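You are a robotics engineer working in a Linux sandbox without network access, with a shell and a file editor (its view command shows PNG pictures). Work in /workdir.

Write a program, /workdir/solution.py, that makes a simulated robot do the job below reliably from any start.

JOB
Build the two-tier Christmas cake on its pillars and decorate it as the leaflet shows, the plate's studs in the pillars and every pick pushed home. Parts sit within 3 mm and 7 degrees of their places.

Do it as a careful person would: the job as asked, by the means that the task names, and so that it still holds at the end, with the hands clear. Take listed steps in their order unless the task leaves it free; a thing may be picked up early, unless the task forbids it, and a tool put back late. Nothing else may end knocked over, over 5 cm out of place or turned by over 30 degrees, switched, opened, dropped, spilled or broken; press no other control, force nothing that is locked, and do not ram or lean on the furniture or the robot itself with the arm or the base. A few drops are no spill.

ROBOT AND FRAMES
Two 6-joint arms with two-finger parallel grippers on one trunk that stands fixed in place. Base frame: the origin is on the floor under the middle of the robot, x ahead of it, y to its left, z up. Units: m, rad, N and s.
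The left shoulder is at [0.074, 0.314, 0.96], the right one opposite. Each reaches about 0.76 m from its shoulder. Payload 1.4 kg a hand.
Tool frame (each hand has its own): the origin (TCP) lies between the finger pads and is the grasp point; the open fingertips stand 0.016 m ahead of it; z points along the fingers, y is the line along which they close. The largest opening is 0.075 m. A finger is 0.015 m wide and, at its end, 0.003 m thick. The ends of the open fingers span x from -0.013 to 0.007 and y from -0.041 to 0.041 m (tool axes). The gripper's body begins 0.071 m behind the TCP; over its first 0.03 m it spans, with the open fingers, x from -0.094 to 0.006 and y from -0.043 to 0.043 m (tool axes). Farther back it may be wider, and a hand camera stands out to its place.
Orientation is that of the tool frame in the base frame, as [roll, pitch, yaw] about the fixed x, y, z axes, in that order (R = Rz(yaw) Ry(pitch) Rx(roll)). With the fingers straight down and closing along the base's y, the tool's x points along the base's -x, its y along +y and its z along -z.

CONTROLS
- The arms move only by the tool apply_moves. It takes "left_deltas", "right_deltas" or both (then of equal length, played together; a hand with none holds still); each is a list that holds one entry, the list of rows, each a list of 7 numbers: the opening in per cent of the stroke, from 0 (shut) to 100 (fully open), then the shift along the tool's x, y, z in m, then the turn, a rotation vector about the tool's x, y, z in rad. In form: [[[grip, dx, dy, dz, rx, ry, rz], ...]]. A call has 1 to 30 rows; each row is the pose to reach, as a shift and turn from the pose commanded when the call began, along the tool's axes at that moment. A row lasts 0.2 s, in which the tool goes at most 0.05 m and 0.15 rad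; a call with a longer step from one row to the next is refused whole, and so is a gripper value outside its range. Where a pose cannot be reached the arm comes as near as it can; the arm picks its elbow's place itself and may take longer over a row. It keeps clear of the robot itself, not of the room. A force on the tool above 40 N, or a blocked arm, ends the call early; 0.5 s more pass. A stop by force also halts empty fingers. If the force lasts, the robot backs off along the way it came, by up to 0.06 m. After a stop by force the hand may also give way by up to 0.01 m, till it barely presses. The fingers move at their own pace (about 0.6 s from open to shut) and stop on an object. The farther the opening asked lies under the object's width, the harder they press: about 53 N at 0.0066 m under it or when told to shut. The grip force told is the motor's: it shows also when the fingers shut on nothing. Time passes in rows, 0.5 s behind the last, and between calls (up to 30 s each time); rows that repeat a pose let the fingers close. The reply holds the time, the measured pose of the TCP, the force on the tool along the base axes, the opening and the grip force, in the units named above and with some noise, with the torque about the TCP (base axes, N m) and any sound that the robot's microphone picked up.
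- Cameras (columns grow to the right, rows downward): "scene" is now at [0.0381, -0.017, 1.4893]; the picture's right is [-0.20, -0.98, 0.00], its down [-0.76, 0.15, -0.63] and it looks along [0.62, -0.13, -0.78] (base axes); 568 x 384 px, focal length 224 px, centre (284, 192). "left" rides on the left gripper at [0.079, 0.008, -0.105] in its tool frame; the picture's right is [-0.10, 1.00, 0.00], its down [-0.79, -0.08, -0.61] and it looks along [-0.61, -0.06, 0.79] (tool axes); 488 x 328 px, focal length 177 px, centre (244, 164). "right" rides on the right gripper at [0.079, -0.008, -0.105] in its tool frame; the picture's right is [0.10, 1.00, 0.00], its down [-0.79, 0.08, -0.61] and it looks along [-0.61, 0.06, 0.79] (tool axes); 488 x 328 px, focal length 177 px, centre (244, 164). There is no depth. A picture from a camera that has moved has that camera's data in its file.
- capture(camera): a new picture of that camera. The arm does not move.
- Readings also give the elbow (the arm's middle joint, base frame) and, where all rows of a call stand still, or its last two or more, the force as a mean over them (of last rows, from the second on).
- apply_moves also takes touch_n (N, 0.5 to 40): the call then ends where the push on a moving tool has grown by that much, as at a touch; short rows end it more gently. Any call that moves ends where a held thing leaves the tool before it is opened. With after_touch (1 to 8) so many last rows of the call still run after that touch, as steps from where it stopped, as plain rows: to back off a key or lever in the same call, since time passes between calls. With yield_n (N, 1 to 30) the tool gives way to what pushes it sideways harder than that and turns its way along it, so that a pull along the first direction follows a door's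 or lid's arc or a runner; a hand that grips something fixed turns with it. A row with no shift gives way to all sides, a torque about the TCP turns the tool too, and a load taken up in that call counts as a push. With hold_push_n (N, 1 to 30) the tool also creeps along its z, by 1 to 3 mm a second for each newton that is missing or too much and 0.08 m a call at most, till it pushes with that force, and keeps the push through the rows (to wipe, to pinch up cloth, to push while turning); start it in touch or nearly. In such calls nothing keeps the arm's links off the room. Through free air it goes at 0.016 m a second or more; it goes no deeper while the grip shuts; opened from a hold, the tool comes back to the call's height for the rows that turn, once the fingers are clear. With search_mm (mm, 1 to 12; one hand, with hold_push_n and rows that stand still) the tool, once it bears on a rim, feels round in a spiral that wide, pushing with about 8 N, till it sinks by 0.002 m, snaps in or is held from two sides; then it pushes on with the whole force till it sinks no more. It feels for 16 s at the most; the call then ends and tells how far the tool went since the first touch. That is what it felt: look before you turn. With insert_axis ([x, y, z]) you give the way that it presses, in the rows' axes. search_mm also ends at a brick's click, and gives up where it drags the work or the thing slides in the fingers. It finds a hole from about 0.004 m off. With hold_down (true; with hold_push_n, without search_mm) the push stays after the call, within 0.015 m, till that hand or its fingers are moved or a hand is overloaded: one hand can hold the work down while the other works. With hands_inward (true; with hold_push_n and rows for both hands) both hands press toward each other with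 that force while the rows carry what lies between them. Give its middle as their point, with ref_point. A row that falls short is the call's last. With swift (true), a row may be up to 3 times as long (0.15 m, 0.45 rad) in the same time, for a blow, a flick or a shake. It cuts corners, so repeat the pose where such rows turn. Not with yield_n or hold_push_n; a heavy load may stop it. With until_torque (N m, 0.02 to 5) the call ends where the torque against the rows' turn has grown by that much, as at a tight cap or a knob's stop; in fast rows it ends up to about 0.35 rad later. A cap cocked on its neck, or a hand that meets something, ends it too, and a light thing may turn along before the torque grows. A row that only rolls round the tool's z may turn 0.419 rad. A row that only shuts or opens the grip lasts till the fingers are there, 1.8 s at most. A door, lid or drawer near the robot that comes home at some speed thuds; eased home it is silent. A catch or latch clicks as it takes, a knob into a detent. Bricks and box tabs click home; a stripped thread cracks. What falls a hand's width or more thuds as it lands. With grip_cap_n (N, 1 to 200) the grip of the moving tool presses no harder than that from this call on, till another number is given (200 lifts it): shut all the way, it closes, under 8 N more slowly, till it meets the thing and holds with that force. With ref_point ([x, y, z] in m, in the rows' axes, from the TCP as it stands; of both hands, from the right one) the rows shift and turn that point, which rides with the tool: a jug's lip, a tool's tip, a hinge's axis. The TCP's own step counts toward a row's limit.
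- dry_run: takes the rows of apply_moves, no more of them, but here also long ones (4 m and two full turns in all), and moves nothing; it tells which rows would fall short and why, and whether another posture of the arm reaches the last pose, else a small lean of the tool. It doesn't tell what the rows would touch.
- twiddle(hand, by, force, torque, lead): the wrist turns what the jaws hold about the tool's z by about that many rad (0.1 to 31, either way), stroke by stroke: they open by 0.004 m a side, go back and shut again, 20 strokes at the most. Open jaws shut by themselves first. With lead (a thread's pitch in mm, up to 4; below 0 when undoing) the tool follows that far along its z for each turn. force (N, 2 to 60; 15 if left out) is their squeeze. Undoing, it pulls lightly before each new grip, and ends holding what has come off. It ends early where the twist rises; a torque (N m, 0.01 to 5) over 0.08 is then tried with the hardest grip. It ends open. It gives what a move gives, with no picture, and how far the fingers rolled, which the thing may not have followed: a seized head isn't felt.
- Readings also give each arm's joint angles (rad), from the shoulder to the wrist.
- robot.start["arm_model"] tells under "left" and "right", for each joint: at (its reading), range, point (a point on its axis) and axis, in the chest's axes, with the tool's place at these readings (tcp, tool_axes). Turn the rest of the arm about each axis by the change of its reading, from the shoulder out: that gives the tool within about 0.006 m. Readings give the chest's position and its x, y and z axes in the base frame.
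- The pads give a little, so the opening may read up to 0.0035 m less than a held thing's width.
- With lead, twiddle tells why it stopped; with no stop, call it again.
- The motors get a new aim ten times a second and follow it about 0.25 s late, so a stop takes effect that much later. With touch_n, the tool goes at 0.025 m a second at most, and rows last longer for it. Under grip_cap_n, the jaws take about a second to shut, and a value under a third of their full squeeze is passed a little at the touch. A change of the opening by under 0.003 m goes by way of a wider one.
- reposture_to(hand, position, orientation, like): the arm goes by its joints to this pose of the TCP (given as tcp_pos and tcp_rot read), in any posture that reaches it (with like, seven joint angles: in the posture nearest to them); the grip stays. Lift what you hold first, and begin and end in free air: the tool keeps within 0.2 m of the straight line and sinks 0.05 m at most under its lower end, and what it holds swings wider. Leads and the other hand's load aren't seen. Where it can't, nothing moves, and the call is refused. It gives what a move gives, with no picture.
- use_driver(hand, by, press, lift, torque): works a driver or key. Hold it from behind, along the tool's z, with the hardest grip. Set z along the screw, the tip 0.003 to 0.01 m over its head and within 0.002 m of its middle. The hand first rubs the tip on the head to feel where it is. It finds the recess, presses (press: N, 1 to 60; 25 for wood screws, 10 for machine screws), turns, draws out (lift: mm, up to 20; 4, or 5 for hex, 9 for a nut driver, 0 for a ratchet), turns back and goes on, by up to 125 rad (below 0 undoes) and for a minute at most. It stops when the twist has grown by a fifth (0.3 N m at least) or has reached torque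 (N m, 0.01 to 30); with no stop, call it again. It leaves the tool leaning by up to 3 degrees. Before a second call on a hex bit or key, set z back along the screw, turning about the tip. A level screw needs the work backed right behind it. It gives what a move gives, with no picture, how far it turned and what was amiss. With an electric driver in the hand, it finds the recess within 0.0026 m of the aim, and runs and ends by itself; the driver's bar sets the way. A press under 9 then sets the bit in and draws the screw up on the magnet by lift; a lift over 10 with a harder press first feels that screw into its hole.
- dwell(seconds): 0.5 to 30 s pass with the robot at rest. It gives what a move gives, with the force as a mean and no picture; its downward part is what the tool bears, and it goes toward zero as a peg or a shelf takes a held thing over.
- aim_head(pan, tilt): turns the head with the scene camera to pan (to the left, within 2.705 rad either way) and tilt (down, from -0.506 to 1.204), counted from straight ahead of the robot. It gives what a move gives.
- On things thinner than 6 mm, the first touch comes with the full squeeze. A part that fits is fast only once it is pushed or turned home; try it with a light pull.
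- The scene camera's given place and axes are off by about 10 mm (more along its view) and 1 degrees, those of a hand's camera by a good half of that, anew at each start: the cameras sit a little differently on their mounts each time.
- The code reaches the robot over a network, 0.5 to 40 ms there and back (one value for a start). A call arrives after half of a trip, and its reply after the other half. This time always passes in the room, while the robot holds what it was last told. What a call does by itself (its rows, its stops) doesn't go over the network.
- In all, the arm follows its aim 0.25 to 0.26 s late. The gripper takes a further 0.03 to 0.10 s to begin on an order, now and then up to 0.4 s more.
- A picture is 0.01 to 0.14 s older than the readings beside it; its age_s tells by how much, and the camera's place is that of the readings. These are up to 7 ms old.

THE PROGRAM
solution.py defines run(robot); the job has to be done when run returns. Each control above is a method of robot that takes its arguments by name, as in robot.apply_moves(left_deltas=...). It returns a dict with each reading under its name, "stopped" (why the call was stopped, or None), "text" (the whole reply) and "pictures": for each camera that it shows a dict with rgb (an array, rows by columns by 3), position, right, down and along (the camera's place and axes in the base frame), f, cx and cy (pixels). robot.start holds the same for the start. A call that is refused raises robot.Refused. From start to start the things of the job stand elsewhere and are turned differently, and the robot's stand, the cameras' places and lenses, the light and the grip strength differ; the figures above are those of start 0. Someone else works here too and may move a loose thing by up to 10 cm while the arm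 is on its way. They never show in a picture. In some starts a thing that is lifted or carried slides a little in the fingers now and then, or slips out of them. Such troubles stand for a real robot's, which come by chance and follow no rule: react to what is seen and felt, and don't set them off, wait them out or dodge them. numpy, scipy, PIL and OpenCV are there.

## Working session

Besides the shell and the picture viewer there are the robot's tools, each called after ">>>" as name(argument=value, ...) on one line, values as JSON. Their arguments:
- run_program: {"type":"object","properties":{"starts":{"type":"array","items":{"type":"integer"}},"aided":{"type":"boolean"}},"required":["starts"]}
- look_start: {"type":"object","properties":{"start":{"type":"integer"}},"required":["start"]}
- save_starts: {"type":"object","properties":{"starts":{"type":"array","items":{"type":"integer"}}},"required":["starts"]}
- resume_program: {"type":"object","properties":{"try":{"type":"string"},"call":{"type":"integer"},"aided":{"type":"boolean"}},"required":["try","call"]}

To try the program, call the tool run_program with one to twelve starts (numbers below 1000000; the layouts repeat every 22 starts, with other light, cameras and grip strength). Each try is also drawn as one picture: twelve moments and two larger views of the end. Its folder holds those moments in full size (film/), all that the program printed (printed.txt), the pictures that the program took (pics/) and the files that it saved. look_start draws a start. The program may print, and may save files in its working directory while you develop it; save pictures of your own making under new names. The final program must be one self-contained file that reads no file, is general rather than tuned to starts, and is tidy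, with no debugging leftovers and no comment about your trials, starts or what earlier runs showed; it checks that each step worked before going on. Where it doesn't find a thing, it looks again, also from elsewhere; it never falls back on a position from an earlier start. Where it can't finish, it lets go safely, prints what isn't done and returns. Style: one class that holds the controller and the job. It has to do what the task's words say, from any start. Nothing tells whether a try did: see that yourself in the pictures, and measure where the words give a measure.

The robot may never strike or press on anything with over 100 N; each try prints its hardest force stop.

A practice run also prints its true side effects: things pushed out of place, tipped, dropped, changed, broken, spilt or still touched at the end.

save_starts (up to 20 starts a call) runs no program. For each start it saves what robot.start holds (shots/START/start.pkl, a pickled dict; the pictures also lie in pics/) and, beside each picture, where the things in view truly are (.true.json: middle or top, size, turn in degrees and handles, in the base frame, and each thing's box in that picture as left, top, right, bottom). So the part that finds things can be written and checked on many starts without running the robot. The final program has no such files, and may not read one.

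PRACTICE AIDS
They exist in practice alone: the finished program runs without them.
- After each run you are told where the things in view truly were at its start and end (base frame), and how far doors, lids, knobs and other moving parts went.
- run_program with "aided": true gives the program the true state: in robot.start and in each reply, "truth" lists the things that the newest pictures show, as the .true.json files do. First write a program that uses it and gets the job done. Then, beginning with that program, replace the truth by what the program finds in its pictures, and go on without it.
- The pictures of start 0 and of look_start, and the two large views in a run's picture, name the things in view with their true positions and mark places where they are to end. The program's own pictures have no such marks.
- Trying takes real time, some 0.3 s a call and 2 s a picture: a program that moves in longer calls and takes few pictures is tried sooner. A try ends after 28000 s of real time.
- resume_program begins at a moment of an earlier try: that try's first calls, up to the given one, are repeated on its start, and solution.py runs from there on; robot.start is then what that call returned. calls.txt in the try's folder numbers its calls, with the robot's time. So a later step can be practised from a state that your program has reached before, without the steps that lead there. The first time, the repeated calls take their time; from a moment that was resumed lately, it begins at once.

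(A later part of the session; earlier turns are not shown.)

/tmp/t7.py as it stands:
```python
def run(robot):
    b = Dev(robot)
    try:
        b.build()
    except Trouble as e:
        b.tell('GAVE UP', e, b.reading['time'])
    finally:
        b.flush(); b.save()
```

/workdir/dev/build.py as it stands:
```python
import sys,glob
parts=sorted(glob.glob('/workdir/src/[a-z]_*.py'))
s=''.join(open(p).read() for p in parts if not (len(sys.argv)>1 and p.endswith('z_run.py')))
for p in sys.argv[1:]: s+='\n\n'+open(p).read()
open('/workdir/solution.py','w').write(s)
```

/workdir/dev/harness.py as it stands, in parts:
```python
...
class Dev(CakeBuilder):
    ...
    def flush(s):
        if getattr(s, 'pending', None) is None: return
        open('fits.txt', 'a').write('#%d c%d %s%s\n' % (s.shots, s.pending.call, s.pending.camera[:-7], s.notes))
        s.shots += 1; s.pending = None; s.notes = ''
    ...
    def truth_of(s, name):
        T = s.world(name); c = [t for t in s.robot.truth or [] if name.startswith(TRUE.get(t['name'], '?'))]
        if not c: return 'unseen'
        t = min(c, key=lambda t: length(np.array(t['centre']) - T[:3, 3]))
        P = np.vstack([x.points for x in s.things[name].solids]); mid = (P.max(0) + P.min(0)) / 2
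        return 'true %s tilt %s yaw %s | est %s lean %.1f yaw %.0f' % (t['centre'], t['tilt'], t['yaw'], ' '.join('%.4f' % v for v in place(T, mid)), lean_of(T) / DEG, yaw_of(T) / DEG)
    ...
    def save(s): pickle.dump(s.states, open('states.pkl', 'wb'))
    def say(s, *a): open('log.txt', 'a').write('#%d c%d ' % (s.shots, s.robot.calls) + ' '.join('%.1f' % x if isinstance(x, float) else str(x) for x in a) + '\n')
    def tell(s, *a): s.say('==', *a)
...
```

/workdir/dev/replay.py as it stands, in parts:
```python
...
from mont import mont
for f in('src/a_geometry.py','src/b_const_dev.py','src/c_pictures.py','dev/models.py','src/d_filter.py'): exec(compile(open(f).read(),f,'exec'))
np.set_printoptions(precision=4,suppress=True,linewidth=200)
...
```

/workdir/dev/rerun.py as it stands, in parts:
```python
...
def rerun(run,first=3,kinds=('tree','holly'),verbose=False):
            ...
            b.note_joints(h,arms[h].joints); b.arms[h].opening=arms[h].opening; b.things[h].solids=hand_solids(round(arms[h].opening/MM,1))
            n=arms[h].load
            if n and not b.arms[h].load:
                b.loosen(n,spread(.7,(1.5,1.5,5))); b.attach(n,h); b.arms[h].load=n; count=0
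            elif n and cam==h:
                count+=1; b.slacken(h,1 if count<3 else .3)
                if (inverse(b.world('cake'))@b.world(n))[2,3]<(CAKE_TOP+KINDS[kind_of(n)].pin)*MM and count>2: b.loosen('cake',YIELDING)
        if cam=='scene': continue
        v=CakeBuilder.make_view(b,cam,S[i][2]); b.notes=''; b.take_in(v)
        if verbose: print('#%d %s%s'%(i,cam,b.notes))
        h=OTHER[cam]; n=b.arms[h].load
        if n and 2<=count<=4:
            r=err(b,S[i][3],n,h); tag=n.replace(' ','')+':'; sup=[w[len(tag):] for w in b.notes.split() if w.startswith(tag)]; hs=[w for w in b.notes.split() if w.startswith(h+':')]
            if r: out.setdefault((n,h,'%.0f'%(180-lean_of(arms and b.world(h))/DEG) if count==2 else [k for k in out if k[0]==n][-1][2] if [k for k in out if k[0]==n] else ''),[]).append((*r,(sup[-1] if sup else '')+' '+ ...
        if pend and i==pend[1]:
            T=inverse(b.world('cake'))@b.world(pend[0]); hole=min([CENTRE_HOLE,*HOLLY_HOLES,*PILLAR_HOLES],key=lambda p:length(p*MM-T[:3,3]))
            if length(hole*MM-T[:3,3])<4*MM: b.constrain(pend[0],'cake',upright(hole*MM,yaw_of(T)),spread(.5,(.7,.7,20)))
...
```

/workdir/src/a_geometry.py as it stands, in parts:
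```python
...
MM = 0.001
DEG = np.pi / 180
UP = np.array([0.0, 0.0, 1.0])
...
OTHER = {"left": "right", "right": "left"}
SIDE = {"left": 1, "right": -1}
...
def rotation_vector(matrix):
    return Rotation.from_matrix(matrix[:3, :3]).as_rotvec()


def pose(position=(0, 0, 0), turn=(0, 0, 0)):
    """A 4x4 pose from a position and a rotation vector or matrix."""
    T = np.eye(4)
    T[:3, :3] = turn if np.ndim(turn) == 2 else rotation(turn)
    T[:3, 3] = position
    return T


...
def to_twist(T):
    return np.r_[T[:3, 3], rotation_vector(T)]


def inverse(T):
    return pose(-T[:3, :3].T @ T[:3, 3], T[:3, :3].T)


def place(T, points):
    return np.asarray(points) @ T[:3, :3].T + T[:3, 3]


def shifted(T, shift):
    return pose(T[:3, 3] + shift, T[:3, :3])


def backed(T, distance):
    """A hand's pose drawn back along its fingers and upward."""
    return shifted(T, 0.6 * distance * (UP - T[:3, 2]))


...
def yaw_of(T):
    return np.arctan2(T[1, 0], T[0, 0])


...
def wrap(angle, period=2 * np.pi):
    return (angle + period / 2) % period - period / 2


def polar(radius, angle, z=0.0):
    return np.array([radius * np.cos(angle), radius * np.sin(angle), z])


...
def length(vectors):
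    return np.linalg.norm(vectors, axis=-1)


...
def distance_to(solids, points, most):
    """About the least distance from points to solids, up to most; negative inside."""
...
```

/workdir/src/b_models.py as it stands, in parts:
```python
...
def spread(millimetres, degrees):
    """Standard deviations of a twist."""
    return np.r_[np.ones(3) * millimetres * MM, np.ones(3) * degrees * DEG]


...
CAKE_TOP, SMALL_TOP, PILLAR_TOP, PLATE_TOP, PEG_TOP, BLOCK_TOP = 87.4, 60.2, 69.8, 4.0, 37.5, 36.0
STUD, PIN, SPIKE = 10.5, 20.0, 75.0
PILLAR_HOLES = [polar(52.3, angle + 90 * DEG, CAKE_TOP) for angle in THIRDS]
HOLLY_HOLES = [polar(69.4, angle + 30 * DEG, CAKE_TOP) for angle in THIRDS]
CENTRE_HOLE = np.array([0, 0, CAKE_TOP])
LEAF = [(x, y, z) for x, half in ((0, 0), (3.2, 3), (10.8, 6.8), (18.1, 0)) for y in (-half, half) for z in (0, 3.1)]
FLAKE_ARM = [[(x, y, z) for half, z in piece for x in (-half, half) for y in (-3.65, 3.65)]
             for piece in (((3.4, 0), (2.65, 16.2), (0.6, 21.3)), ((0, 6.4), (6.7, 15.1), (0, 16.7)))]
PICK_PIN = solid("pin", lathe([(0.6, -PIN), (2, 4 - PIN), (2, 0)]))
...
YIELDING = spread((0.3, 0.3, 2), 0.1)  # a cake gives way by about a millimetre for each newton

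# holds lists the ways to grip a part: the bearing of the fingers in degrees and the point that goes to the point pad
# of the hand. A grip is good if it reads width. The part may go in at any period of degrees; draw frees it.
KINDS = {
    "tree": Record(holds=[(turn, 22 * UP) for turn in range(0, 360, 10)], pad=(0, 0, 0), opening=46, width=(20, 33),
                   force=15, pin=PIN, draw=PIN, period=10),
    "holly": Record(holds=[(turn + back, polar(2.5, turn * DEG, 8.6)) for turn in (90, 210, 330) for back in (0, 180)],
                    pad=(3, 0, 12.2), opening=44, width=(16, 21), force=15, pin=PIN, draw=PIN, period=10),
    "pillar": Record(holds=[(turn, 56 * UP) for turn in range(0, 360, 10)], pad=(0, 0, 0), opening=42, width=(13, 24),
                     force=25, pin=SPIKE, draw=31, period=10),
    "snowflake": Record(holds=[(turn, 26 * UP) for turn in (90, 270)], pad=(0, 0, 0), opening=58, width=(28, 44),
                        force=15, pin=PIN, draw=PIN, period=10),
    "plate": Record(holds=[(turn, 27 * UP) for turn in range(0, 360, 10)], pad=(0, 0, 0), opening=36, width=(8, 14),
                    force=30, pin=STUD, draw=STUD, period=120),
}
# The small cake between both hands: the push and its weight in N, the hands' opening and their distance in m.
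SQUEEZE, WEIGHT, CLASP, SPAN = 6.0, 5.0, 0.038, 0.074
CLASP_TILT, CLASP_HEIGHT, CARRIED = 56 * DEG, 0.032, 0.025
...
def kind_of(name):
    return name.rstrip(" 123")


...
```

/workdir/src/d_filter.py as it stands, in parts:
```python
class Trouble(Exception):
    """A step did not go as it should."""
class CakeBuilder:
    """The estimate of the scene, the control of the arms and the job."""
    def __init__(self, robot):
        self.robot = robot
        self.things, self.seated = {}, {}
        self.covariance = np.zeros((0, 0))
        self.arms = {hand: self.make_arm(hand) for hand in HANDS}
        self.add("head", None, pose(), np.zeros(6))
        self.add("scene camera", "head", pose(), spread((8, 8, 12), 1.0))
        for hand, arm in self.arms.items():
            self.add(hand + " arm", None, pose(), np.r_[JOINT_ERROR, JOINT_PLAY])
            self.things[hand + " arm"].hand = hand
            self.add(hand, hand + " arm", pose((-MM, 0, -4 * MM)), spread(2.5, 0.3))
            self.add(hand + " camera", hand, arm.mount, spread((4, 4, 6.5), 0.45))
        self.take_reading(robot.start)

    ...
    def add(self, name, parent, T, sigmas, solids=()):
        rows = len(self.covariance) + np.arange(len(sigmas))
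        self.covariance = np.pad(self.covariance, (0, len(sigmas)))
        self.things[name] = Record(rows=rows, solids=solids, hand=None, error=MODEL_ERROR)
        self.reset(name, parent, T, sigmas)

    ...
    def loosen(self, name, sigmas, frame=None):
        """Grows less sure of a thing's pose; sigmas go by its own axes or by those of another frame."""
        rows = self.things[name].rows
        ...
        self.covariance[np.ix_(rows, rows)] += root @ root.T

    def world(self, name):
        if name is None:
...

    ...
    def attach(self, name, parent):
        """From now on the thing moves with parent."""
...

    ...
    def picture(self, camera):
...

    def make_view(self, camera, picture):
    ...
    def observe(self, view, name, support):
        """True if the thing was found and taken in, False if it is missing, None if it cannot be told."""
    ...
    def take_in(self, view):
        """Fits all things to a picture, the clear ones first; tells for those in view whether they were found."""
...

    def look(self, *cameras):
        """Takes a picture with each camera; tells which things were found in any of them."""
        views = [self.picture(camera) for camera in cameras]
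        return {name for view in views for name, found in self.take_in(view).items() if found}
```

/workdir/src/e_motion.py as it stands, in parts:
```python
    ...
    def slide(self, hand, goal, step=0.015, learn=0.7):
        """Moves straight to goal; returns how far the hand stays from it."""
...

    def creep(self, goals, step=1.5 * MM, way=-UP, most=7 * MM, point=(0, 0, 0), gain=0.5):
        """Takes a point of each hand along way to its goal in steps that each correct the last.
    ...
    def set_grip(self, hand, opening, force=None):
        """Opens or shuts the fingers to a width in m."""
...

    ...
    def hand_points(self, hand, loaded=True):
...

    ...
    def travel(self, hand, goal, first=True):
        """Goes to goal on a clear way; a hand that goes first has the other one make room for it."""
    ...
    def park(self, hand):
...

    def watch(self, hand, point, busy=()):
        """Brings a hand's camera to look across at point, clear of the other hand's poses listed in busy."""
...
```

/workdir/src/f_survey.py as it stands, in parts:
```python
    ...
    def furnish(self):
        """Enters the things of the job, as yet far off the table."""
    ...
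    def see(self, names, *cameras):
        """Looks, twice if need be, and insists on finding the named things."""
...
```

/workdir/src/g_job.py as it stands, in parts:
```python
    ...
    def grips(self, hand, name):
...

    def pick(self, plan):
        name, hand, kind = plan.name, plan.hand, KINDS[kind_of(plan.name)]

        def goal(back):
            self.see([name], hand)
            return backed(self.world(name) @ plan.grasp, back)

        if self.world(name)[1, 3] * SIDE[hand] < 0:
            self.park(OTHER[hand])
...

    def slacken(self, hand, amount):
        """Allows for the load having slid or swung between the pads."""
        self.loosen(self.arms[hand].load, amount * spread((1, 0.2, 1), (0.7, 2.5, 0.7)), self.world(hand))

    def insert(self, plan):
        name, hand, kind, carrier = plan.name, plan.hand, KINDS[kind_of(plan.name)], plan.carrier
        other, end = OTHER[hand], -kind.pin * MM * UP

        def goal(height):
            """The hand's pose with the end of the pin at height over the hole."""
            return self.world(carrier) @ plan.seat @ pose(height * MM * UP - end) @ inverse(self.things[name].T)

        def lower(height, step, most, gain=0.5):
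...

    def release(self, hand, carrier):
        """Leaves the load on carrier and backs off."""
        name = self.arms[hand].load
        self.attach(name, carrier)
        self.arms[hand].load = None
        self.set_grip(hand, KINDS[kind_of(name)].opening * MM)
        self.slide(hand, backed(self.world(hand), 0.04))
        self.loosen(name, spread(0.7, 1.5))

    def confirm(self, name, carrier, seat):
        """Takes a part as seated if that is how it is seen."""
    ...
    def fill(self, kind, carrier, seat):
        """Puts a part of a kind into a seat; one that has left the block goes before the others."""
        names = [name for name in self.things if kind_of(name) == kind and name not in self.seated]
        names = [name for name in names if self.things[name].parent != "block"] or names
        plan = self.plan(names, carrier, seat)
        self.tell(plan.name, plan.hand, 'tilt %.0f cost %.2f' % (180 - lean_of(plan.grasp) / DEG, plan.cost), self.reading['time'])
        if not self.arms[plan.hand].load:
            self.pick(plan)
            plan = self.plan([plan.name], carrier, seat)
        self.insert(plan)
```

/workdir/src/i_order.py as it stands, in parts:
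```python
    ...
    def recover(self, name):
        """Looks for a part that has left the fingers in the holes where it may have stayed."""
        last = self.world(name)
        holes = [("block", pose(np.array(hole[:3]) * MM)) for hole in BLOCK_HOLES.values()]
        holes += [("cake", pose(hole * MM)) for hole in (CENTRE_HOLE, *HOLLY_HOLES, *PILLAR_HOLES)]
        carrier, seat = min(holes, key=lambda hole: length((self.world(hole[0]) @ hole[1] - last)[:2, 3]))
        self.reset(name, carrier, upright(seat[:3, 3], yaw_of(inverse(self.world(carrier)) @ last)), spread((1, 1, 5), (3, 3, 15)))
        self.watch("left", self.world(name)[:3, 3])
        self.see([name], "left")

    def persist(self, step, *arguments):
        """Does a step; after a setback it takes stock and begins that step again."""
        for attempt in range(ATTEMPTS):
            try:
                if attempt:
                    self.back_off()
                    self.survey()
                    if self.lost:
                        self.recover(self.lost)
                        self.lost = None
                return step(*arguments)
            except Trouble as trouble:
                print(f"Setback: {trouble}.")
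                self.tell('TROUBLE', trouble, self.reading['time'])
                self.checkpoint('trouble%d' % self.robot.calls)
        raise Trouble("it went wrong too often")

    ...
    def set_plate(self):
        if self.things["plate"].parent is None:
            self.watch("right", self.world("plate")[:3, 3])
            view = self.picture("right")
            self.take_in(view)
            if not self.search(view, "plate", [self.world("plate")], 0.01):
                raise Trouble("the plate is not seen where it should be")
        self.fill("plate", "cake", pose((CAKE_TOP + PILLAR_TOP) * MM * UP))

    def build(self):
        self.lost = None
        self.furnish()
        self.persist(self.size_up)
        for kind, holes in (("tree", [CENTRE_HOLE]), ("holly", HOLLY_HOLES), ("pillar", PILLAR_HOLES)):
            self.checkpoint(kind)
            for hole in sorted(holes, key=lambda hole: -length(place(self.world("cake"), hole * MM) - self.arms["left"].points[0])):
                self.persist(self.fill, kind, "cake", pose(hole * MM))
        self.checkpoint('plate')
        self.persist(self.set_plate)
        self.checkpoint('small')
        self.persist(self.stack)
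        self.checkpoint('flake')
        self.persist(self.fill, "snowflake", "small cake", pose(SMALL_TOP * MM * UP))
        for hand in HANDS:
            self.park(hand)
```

```bash
cd /workdir; cp -r src /tmp/src_bak_042; python3 - <<'EOF'
import re
p='src/g_job.py'; s=open(p).read()
a=s.index('    def pick(self, plan):'); b=s.index('    def slacken(')
s=s[:a]+'''    def take(self, plan):
        """Shuts the fingers on a part. A fiddly one is watched from the side, too."""
        name, hand, kind = plan.name, plan.hand, KINDS[kind_of(plan.name)]
        cameras = (hand, OTHER[hand]) if kind.snug else (hand,)

        def goal(back):
            self.see([name], *cameras)
            return backed(self.world(name) @ plan.grasp, back)

        if self.world(name)[1, 3] * SIDE[hand] < 0:
            self.park(OTHER[hand])
        self.set_grip(hand, kind.opening * MM)
        grasp = self.world(name) @ plan.grasp
        self.travel(hand, backed(grasp, 0.07))
        if kind.snug:
            self.watch(OTHER[hand], self.world(name)[:3, 3], [grasp, backed(grasp, 0.07), shifted(grasp, 0.04 * UP)])
        self.slide(hand, goal(0.035))
        self.slide(hand, goal(0.015))
        if kind.snug:
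            self.set_grip(hand, kind.snug * MM)
        grasp = goal(0)
        way = (grasp - backed(grasp, 1))[:3, 3]
        for _ in range(3):
            if not self.creep({hand: grasp}, 2.5 * MM, way / length(way)):
                raise Trouble(f"the fingers do not get round the {name}")
            grasp = goal(0)
            self.say('at grasp', to_twist(inverse(grasp) @ self.world(hand)) * [1e3, 1e3, 1e3, 57, 57, 57])
            if length((grasp - self.world(hand))[:3, 3]) < 1.8 * MM:
                break
        self.set_grip(hand, 0, kind.force)
        self.loosen(name, spread(0.7, (1.5, 1.5, 5)))
        if not self.grips(hand, name):
            raise Trouble(f"the fingers have shut to {self.arms[hand].opening / MM:.0f} mm on the {name}")
        self.attach(name, hand)
        self.arms[hand].load = name
        self.look(*cameras)
        return cameras

    def lift(self, plan, cameras):
        self.slide(plan.hand, shifted(self.world(plan.hand), (KINDS[kind_of(plan.name)].draw + 15) * MM * UP), 0.006)
        self.slacken(plan.hand, 1)
        self.see([plan.name], *cameras)
        self.say('in hand', self.arms[plan.hand].opening * 1e3, to_twist(plan.grasp @ self.things[plan.name].T) * [1e3, 1e3, 1e3, 57, 57, 57], self.truth_of(plan.name))

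'''+s[b:]
a=s.index('    def insert(self, plan):'); b=s.index('    def release(')
s=s[:a]+'''    def tip(self, plan):
        """How far the end of a part's pin is beside its hole and over the hole's mouth, in mm."""
        T = inverse(self.world(plan.carrier) @ plan.seat) @ self.world(plan.name)
        x, y, z = place(T, -KINDS[kind_of(plan.name)].pin * MM * UP) / MM
        return np.hypot(x, y), z

    def see_tip(self, plan):
        self.slacken(plan.hand, 0.3)
        self.see([plan.name, plan.carrier], plan.hand, OTHER[plan.hand])
        self.say('tip', place(inverse(self.world(plan.carrier) @ plan.seat) @ self.world(plan.name), -KINDS[kind_of(plan.name)].pin * MM * UP) * 1e3, 'lean', rotation_vector(inverse(self.world(plan.carrier) @ plan.seat) @ self.world(plan.name)) / DEG, self.reading[plan.hand + '_force'], self.truth_of(plan.name))
        return self.tip(plan)

    def over_hole(self, plan, height, ahead=0.0):
        """The hand's pose with the end of the pin at height over the hole and ahead of it, in mm."""
        T = self.world(plan.carrier) @ plan.seat @ pose((height + KINDS[kind_of(plan.name)].pin) * MM * UP)
        T = T @ inverse(self.things[plan.name].T)
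        return shifted(T, ahead * MM * np.cross(T[:3, 1], UP))

    def lower(self, plan, height, step, most, ahead=0.0):
        end = place(self.things[plan.name].T, -KINDS[kind_of(plan.name)].pin * MM * UP)
        return self.creep({plan.hand: self.over_hole(plan, height, ahead)}, step * MM, most=most * MM, point=end)

    def watch_hole(self, plan):
        busy = [self.over_hole(plan, height) for height in (-KINDS[kind_of(plan.name)].pin, 20)]
        self.watch(OTHER[plan.hand], place(self.world(plan.carrier) @ plan.seat, 0.02 * UP), busy)

    def enter(self, plan):
        """Sets the end of the pin in its hole. Later tries vary the aim along the hand's own line of sight."""
        self.travel(plan.hand, self.over_hole(plan, 20))
        self.watch_hole(plan)
        self.slacken(plan.hand, 1)
        for ahead in (0, 0, -2, 2, -4, 4):
            self.see_tip(plan)
            self.slide(plan.hand, self.over_hole(plan, 14, ahead))
            self.see_tip(plan)
            self.lower(plan, 6, 1.5, 7, ahead)
            if self.see_tip(plan)[0] > 2 and not ahead:
                self.lower(plan, 4, 0.6, 7)
                self.see_tip(plan)
            for most in (9, 4):
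                free = self.lower(plan, -6, 1.5, most, ahead)
                self.loosen(plan.carrier, YIELDING)
                beside, over = self.see_tip(plan)
                if over < -3.2 and beside < 5:
                    return
                if not free:
                    break
            self.slide(plan.hand, self.over_hole(plan, 20))
            self.loosen(plan.carrier, YIELDING)
            self.slacken(plan.hand, 2)
        raise Trouble(f"the {plan.name} does not find its hole")

    def press(self, plan):
        """Pushes a part home, as far as the fingers stay clear of what carries it, and lets go."""
        name, hand, carrier, pin = plan.name, plan.hand, plan.carrier, KINDS[kind_of(plan.name)].pin
        for _ in range(3):
            T = inverse(self.world(carrier)) @ self.over_hole(plan, -pin)
            depth = pin + distance_to(self.things[carrier].solids, place(T, self.hand_points(hand, False)), MM) / MM
            self.lower(plan, -depth, 3, 14)
            self.loosen(carrier, YIELDING)
            self.loosen(name, spread((0, 0, 1.2), 0))
            if self.see_tip(plan)[1] < 1.8 - depth:
                break
        self.release(hand, carrier)
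        self.loosen(carrier, YIELDING)
        self.see([name], hand, OTHER[hand])
        self.tell(name, to_twist(inverse(plan.seat) @ self.things[name].T) * [1e3, 1e3, 1e3, 57, 57, 57], self.truth_of(name))
        self.confirm(name, carrier, plan.seat)

'''+s[b:]
s=s.replace("self.loosen(name, spread(0.7, 1.5))\n\n    def confirm","self.loosen(name, spread((0.7, 0.7, 2), 1.5))\n\n    def confirm")
a=s.index("        if not self.arms[plan.hand].load:\n            self.pick(plan)")
s=s[:a]+'''        beside, over = self.tip(plan)
        begun = beside < 4 and over < -3.2
        cameras = None if self.arms[plan.hand].load else self.take(plan)
        if begun:
            yaw, period = yaw_of(inverse(self.world(carrier) @ seat) @ self.world(plan.name)), KINDS[kind].period * DEG
            plan.seat = seat @ pose(turn=(yaw - wrap(yaw, period)) * UP)
            self.watch_hole(plan)
        else:
            if cameras:
                self.lift(plan, cameras)
                plan = self.plan([plan.name], carrier, seat)
            self.enter(plan)
        self.press(plan)
'''
open(p,'w').write(s)

p='src/b_models.py'; s=open(p).read()
a=s.index('# holds lists the ways'); b=s.index('# The small cake between both hands')
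s=s[:a]+'''# holds lists the ways to grip a part: the bearing of the fingers in degrees and the point that goes to the point pad
# of the hand. A grip is good if it reads width. The part may go in at any period of degrees; draw frees it.
# Opened only to snug, the fingers come to rest on a holly's leaves rather than beside them.
KINDS = {
    "tree": Record(holds=[(turn, 22 * UP) for turn in range(0, 360, 10)], pad=(0, 0, 0), opening=46, snug=None,
                   width=(20, 33), force=15, pin=PIN, draw=PIN, period=10),
    "holly": Record(holds=[(turn + back, polar(2.5, turn * DEG, 7.9)) for turn in (90, 210, 330) for back in (0, 180)],
                    pad=(3, 0, 12.2), opening=40, snug=23, width=(16, 21), force=15, pin=PIN, draw=PIN, period=10),
    "pillar": Record(holds=[(turn, 56 * UP) for turn in range(0, 360, 10)], pad=(0, 0, 0), opening=42, snug=None,
                     width=(13, 24), force=35, pin=SPIKE, draw=31, period=10),
    "snowflake": Record(holds=[(turn, 26 * UP) for turn in (90, 270)], pad=(0, 0, 0), opening=58, snug=None,
                        width=(28, 44), force=15, pin=PIN, draw=PIN, period=10),
    "plate": Record(holds=[(turn, 27 * UP) for turn in range(0, 360, 10)], pad=(0, 0, 0), opening=36, snug=None,
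                    width=(8, 14), force=30, pin=STUD, draw=STUD, period=120),
}
'''+s[b:]
s=s.replace('''CENTRE_HOLE = np.array([0, 0, CAKE_TOP])
''','''CENTRE_HOLE = np.array([0, 0, CAKE_TOP])
PILLAR_SEATS = [hole + 0.7 * UP for hole in PILLAR_HOLES]
PLATE_SEAT = CENTRE_HOLE + (PILLAR_TOP + 1.5) * UP
''')
open(p,'w').write(s)

p='src/i_order.py'; s=open(p).read()
s=s.replace('pose((CAKE_TOP + PILLAR_TOP) * MM * UP)','pose(PLATE_SEAT * MM)').replace('("pillar", PILLAR_HOLES)','("pillar", PILLAR_SEATS)').replace('*HOLLY_HOLES, *PILLAR_HOLES)]','*HOLLY_HOLES, *PILLAR_SEATS)]')
s=s.replace("        self.lost = None\n        self.furnish()","        self.furnish()")
open(p,'w').write(s)

p='src/d_filter.py'; s=open(p).read()
s=s.replace("        self.things, self.seated = {}, {}\n","        self.things, self.seated = {}, {}\n        self.lost = self.cradled = self.table_edge = None\n")
a=s.index('    def look(self, *cameras):')
s=s[:a]+'''    def reconsider(self, name, views):
        """Tries whether all views agree on a thing some way off its expected pose; if not, nothing changes."""
        covariance, poses = self.covariance.copy(), [thing.T for thing in self.things.values()]
        errors = [arm.errors.copy() for arm in self.arms.values()]
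        self.loosen(name, spread(3.5, 4))
        if all(self.observe(view, name, 0.6) for view in views):
            return True
        self.covariance = covariance
        for thing, T in zip(self.things.values(), poses):
            thing.T = T
        for arm, old in zip(self.arms.values(), errors):
            arm.errors = old
        return False

    def look(self, *cameras):
        """Takes a picture with each camera; tells which things were found in any of them."""
        views = [self.picture(camera) for camera in cameras]
        results = [self.take_in(view) for view in views]
        found = {name for result in results for name in result if result[name]}
        for name in filter(None, (arm.load for arm in self.arms.values())):
            if any(result[name] is False for result in results) and self.reconsider(name, views):
                found.add(name)
        return found
'''
open(p,'w').write(s)
EOF
python3 - <<'EOF'
p='/workdir/dev/rerun.py'; s=open(p).read()
s=s.replace("v=CakeBuilder.make_view(b,cam,S[i][2]); b.notes=''; b.take_in(v)","v=CakeBuilder.make_view(b,cam,S[i][2]); b.notes=''; res=b.take_in(v); n=b.arms[OTHER[cam]].load\n        if n and res[n] is False and last.camera.startswith(OTHER[cam]): b.notes+=' R%d'%b.reconsider(n,[last,v]); print('  ',i,b.notes[-90:])\n        last=v")
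open(p,'w').write(s)
EOF
python3 dev/names.py; python3 dev/rerun.py 032_start0 032_start1 032_start4 032_start13 032_start14 2>&1 | cut -c1-200
```

```text
undefined set()
self.? set()
unused {'felt', '__getattr__', 'run', 'build'}
start0 tree left 29 [0.5 0.5 0.0] 1/1 22/1.00/1.0 46/0.98/2.5 | [0.4 -0.0 0.3] 0/0 23/0.87/0.6 50/0.91/2.5
start0 holly 3 right 36 [0.1 -0.3 -0.8] 2/1 24/0.74/1.5 54/0.61/2.0 | [-1.0 -0.3 -0.9] 2/1 27/0.70/1.0 50/0.52/1.7
start0 holly 2 left 36 [0.8 0.4 -0.7] 2/0 29/0.73/1.2 55/0.73/2.1 | [1.2 -0.6 -0.0] 2/1 21/0.70/0.8 51/0.70/1.9
start0 holly 1 left 13 [2.0 0.8 0.3] 4/1 23/0.70/1.6 49/0.67/1.5 | [2.8 1.0 0.4] 7/4 26/0.54/1.2 49/0.55/2.4
start1 tree left 39 [-0.1 0.4 0.6] 1/1 18/0.89/0.3 36/0.58/1.8 | [-0.4 0.2 0.8] 1/0 17/0.88/0.6 34/0.56/1.3
start1 holly 3 right 43 [-0.7 -0.2 -0.1] 1/0 32/0.81/1.6 49/0.58/2.1 | [0.1 -0.8 -0.5] 1/0 27/0.84/0.9 48/0.38/1.9!
start1 holly 2 left 30 [-0.3 1.0 -0.7] 1/1 32/0.39/1.2! 53/0.82/2.2 | [0.9 0.4 -0.8] 2/1 27/0.59/1.1 55/0.80/1.9
start1 holly 1 left 29 [0.6 0.4 -0.0] 2/1 31/0.71/1.6 29/0.72/1.2 | [0.6 0.3 0.4] 4/3 28/0.50/0.6 54/0.86/1.6
start4 tree left 34 [-0.0 0.4 0.8] 2/1 18/0.89/0.6 35/0.66/2.1 | [0.0 1.2 0.5] 2/1 18/0.94/1.6 33/0.39/1.3!
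start4 holly 1 left 50 [0.7 1.1 0.8] 1/1 19/0.63/1.0 43/0.84/1.5 | [0.6 0.8 0.2] 1/0 17/0.57/0.7 50/0.80/0.9
start4 holly 2 left 26 [0.2 0.5 -0.7] 1/1 15/0.76/1.0 36/0.56/1.6 | [0.1 0.3 -0.7] 3/1 16/0.86/0.5 33/0.33/0.9!
start4 holly 3 left 24 [1.9 0.5 0.7] 1/1 19/0.53/1.6 36/0.59/1.2 | [2.5 0.5 1.3] 4/0 23/0.48/0.7! 35/0.59/1.2
start13 tree left 46 [0.6 0.1 -0.4] 0/0 17/0.95/0.7 35/0.51/1.3 | [1.3 0.3 1.5] 0/0 16/0.94/0.9 33/0.48/1.4!
start13 holly 1 left 58 [3.3 -0.5 -1.2] 3/1 14/0.21/1.3! 36/0.64/1.5 | [2.9 -0.6 -0.8] 4/1 12/0.28/0.8! 34/0.53/1.3
start13 holly 2 left 51 [1.0 0.3 -0.1] 1/1 20/0.78/2.5 43/0.81/2.6 | [0.9 -0.7 -0.3] 2/1 21/0.75/1.2 42/0.82/1.5
start13 holly 3 left 29 [4.1 -0.2 -1.2] 1/0 19/0.24/0.7! 37/0.69/1.6 | [0.7 0.1 0.6] 4/1 19/0.68/1.0 36/0.59/1.5
start14 tree left 30 [0.6 0.0 0.2] 5/4 18/0.95/1.6 48/0.92/2.4 | [0.4 -0.1 0.7] 3/1 17/1.00/1.1 46/0.88/2.0
start14 holly 3 left 41 [-0.1 -0.3 -0.0] 1/0 22/0.71/1.2 34/0.71/1.3 | [0.5 -0.3 -0.5] 1/1 20/0.80/1.2 34/0.56/1.0
start14 holly 2 left 30 [3.1 -0.6 -0.5] 0/2 20/0.30/1.9! 25/0.52/1.0 | [0.8 0.1 -0.6] 3/2 24/0.75/1.4 31/0.30/0.9!
mean [1.0 0.0 -0.2 1.7] rms [1.4 0.6 0.7 2.0] max [2.9 1.0 1.3 3.6]
```

```bash
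cd /workdir; cat > /tmp/t8.py <<'EOF'
def run(robot):
    b = Dev(robot)
    ck = b.checkpoint
    def stop(tag):
        if tag == 'pillar': raise KeyboardInterrupt
    try:
        Dev.checkpoint = lambda s, tag: stop(tag)
        del ck
        b.build()
    except KeyboardInterrupt:
        pass
    except Trouble as e:
        b.tell('GAVE UP', e, b.reading['time'])
    finally:
        b.flush(); b.save()
EOF
python3 dev/build.py dev/harness.py /tmp/t8.py
```

```text
(no output)
```

>>> run_program(starts=[0,14], aided=true)

```text
start 0: the program ran to its end; ended at 392 s after 283 calls; force stops 0; side effects: none; picture: runs/042_start0/film.png
truly, at the start (base frame, m): large fruit cake middle [0.57, 0.027, 0.783], turned -101.0 degrees; cake pillar middle [0.521, 0.359, 0.817], turned -79.0 degrees; holly pick middle [0.377, 0.327, 0.773], turned -79.0 degrees; cake pillar middle [0.532, 0.3, 0.817], turned -79.0 degrees; holly pick middle [0.387, 0.27, 0.773], turned -39.0 degrees; cake pillar middle [0.543, 0.241, 0.817], turned -79.0 degrees; holly pick middle [0.396, 0.212, 0.773], turned 1.0 degrees; sugar fir tree middle [0.446, 0.315, 0.792], turned -79.0 degrees; separator plate middle [0.474, -0.34, 0.763], turned -71.0 degrees; small fruit cake middle [0.585, -0.183, 0.77], turned -85.0 degrees; snowflake topper middle [0.459, 0.246, 0.789], turned -79.0 degrees; pillar block middle [0.463, 0.288, 0.758], turned -79.0 degrees
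truly, at the end (base frame, m): large fruit cake middle [0.57, 0.027, 0.783], turned -101.0 degrees; cake pillar middle [0.521, 0.359, 0.817], turned -79.0 degrees; holly pick middle [0.504, 0.038, 0.824], turned -121.0 degrees; cake pillar middle [0.532, 0.3, 0.817], turned -79.0 degrees; holly pick middle [0.617, 0.081, 0.824], turned -50.0 degrees; cake pillar middle [0.543, 0.241, 0.817], turned -79.0 degrees; holly pick middle [0.593, -0.035, 0.824], turned 0.0 degrees; sugar fir tree middle [0.57, 0.027, 0.843], turned -109.0 degrees; separator plate middle [0.474, -0.34, 0.763], turned -71.0 degrees; small fruit cake middle [0.585, -0.183, 0.77], turned -85.0 degrees; snowflake topper middle [0.459, 0.246, 0.789], turned -79.0 degrees; pillar block middle [0.463, 0.288, 0.758], turned -79.0 degrees; two-tier fruitcake leaflet middle [0.858, 0.086, 0.873], turned -84.0 degrees

start 14: the program ran to its end; ended at 404 s after 303 calls; force stops 0; side effects: none; picture: runs/042_start14/film.png
truly, at the start (base frame, m): large fruit cake middle [0.541, -0.016, 0.783], turned -95.0 degrees; cake pillar middle [0.629, 0.292, 0.817], turned -116.0 degrees; holly pick middle [0.495, 0.352, 0.773], turned -116.0 degrees; cake pillar middle [0.603, 0.238, 0.817], turned -116.0 degrees; holly pick middle [0.469, 0.3, 0.773], turned -76.0 degrees; cake pillar middle [0.577, 0.185, 0.817], turned -116.0 degrees; holly pick middle [0.442, 0.248, 0.773], turned -36.0 degrees; sugar fir tree middle [0.543, 0.301, 0.792], turned -116.0 degrees; separator plate middle [0.526, -0.436, 0.763], turned -103.0 degrees; small fruit cake middle [0.476, -0.247, 0.77], turned -121.0 degrees; snowflake topper middle [0.512, 0.238, 0.789], turned -116.0 degrees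; pillar block middle [0.54, 0.269, 0.758], turned -116.0 degrees
truly, at the end (base frame, m): large fruit cake middle [0.541, -0.016, 0.783], turned -95.0 degrees; cake pillar middle [0.63, 0.292, 0.817], turned -116.0 degrees; holly pick middle [0.471, -0.013, 0.824], turned 175.0 degrees; cake pillar middle [0.603, 0.239, 0.817], turned -116.0 degrees; holly pick middle [0.583, 0.039, 0.824], turned -115.0 degrees; cake pillar middle [0.577, 0.185, 0.817], turned -116.0 degrees; holly pick middle [0.574, -0.078, 0.824], turned -76.0 degrees; sugar fir tree middle [0.541, -0.016, 0.843], turned -159.0 degrees; separator plate middle [0.526, -0.436, 0.763], turned -103.0 degrees; small fruit cake middle [0.476, -0.247, 0.77], turned -121.0 degrees; snowflake topper middle [0.512, 0.238, 0.789], turned -116.0 degrees; pillar block middle [0.541, 0.269, 0.758], turned -116.0 degrees; two-tier fruitcake leaflet middle [0.813, -0.007, 0.873], turned -94.0 degrees
```

```bash
cd /workdir; python3 dev/ins.py 042 | cut -c1-330; for s in 0 14; do awk '/== holly . (left|right) tilt/{p=1; printf "\n%s %s%s %s %s: ", $1,$4,$5,$6,$8} /== (pillar|tree)/{p=0} p&&/at grasp/{printf "%s %s %s | ", $5,$6,$7} p&&/in hand/{printf "=> w%s %s %s %s", $5,$6,$7,$8} p&&/TROUBLE the fingers/{printf " !!%s", $10}' runs/042_start$s/log.txt; done
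```

```text
0 #3 tree l30 w30.2 1.6/4.6 0.4/-6.9(-0N,0°) 0.5/-16.1(-1N,1°) 0.4/-19.6(6N,0°) => 0.2,0.5,0.6 0.7,0.0 z0.843 0°
0 #24 holly 3 r35 w18.6 0.7/4.2 0.6/-4.6(-0N,2°) 0.2/-19.3(2N,2°) => -0.5,0.4,-0.0 0.3,0.9 z0.824 0°
0 #48 holly 2 l35 w18.8 0.7/4.8 1.0/-5.2(0N,2°) 0.5/-19.4(2N,2°) => 0.3,-0.6,-0.1 -0.5,0.1 z0.824 0°
0 #72 holly 1 l15 w18.6 4.7/1.9 1.6/2.6 2.2/-3.9(0N,3°) 0.3/-19.5(4N,0°) => 0.0,0.1,0.5 1.1,0.2 z0.824 0°
14 #3 tree l30 w28.5 2.1/5.0 0.9/2.7 1.1/-8.4(-1N,3°) 1.3/-17.1(1N,2°) 1.0/-19.4(-1N,2°) => -0.3,0.9,0.5 0.6,0.5 z0.843 0°
14 #25 holly 3 l45 w18.7 1.9/4.4 0.4/-9.3(-1N,1°) 0.4/-18.1(2N,0°) 0.7/-19.6(1N,1°) => 0.6,0.6,0.2 -0.2,0.3 z0.824 0°
14 #55 holly 2 l30 w18.7 1.1/4.7 0.2/-5.0(1N,1°) 0.6/-19.5(2N,0°) => 0.7,0.7,0.2 0.1,-0.1 z0.824 0°
14 #83 holly 1 l15 w18.7 0.8/6.1 0.6/-8.5(0N,1°) 0.6/-19.5(1N,1°) => -0.4,0.3,-0.1 0.5,-0.1 z0.824 0°

#24 holly3 right 35: [0.6 0.4 -0.7 | => w18.6 [1.0 0.7 -0.2
#48 holly2 left 35: [0.6 0.2 -0.9 | => w18.8 [0.9 0.5 -0.3
#72 holly1 left 15: [-0.3 0.8 -1.0 | => w18.6 [0.0 -0.0 -0.9
#25 holly3 left 45: [-1.9 -0.1 -0.6 | [-2.0 0.4 0.0 | [-2.1 0.2 0.4 | => w18.7 [-1.9 -1.1 -1.3
#55 holly2 left 30: [-1.6 -0.2 -1.5 | [-1.6 -0.2 -1.2 | [-1.5 -0.2 -1.2 | => w18.7 [0.2 -0.7 -1.9
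#83 holly1 left 15: [-0.4 0.4 -0.2 | => w18.7 [0.7 -0.3 0.0
```

```bash
cd /workdir; python3 dev/build.py dev/harness.py /tmp/t7.py
```

```text
(no output)
```

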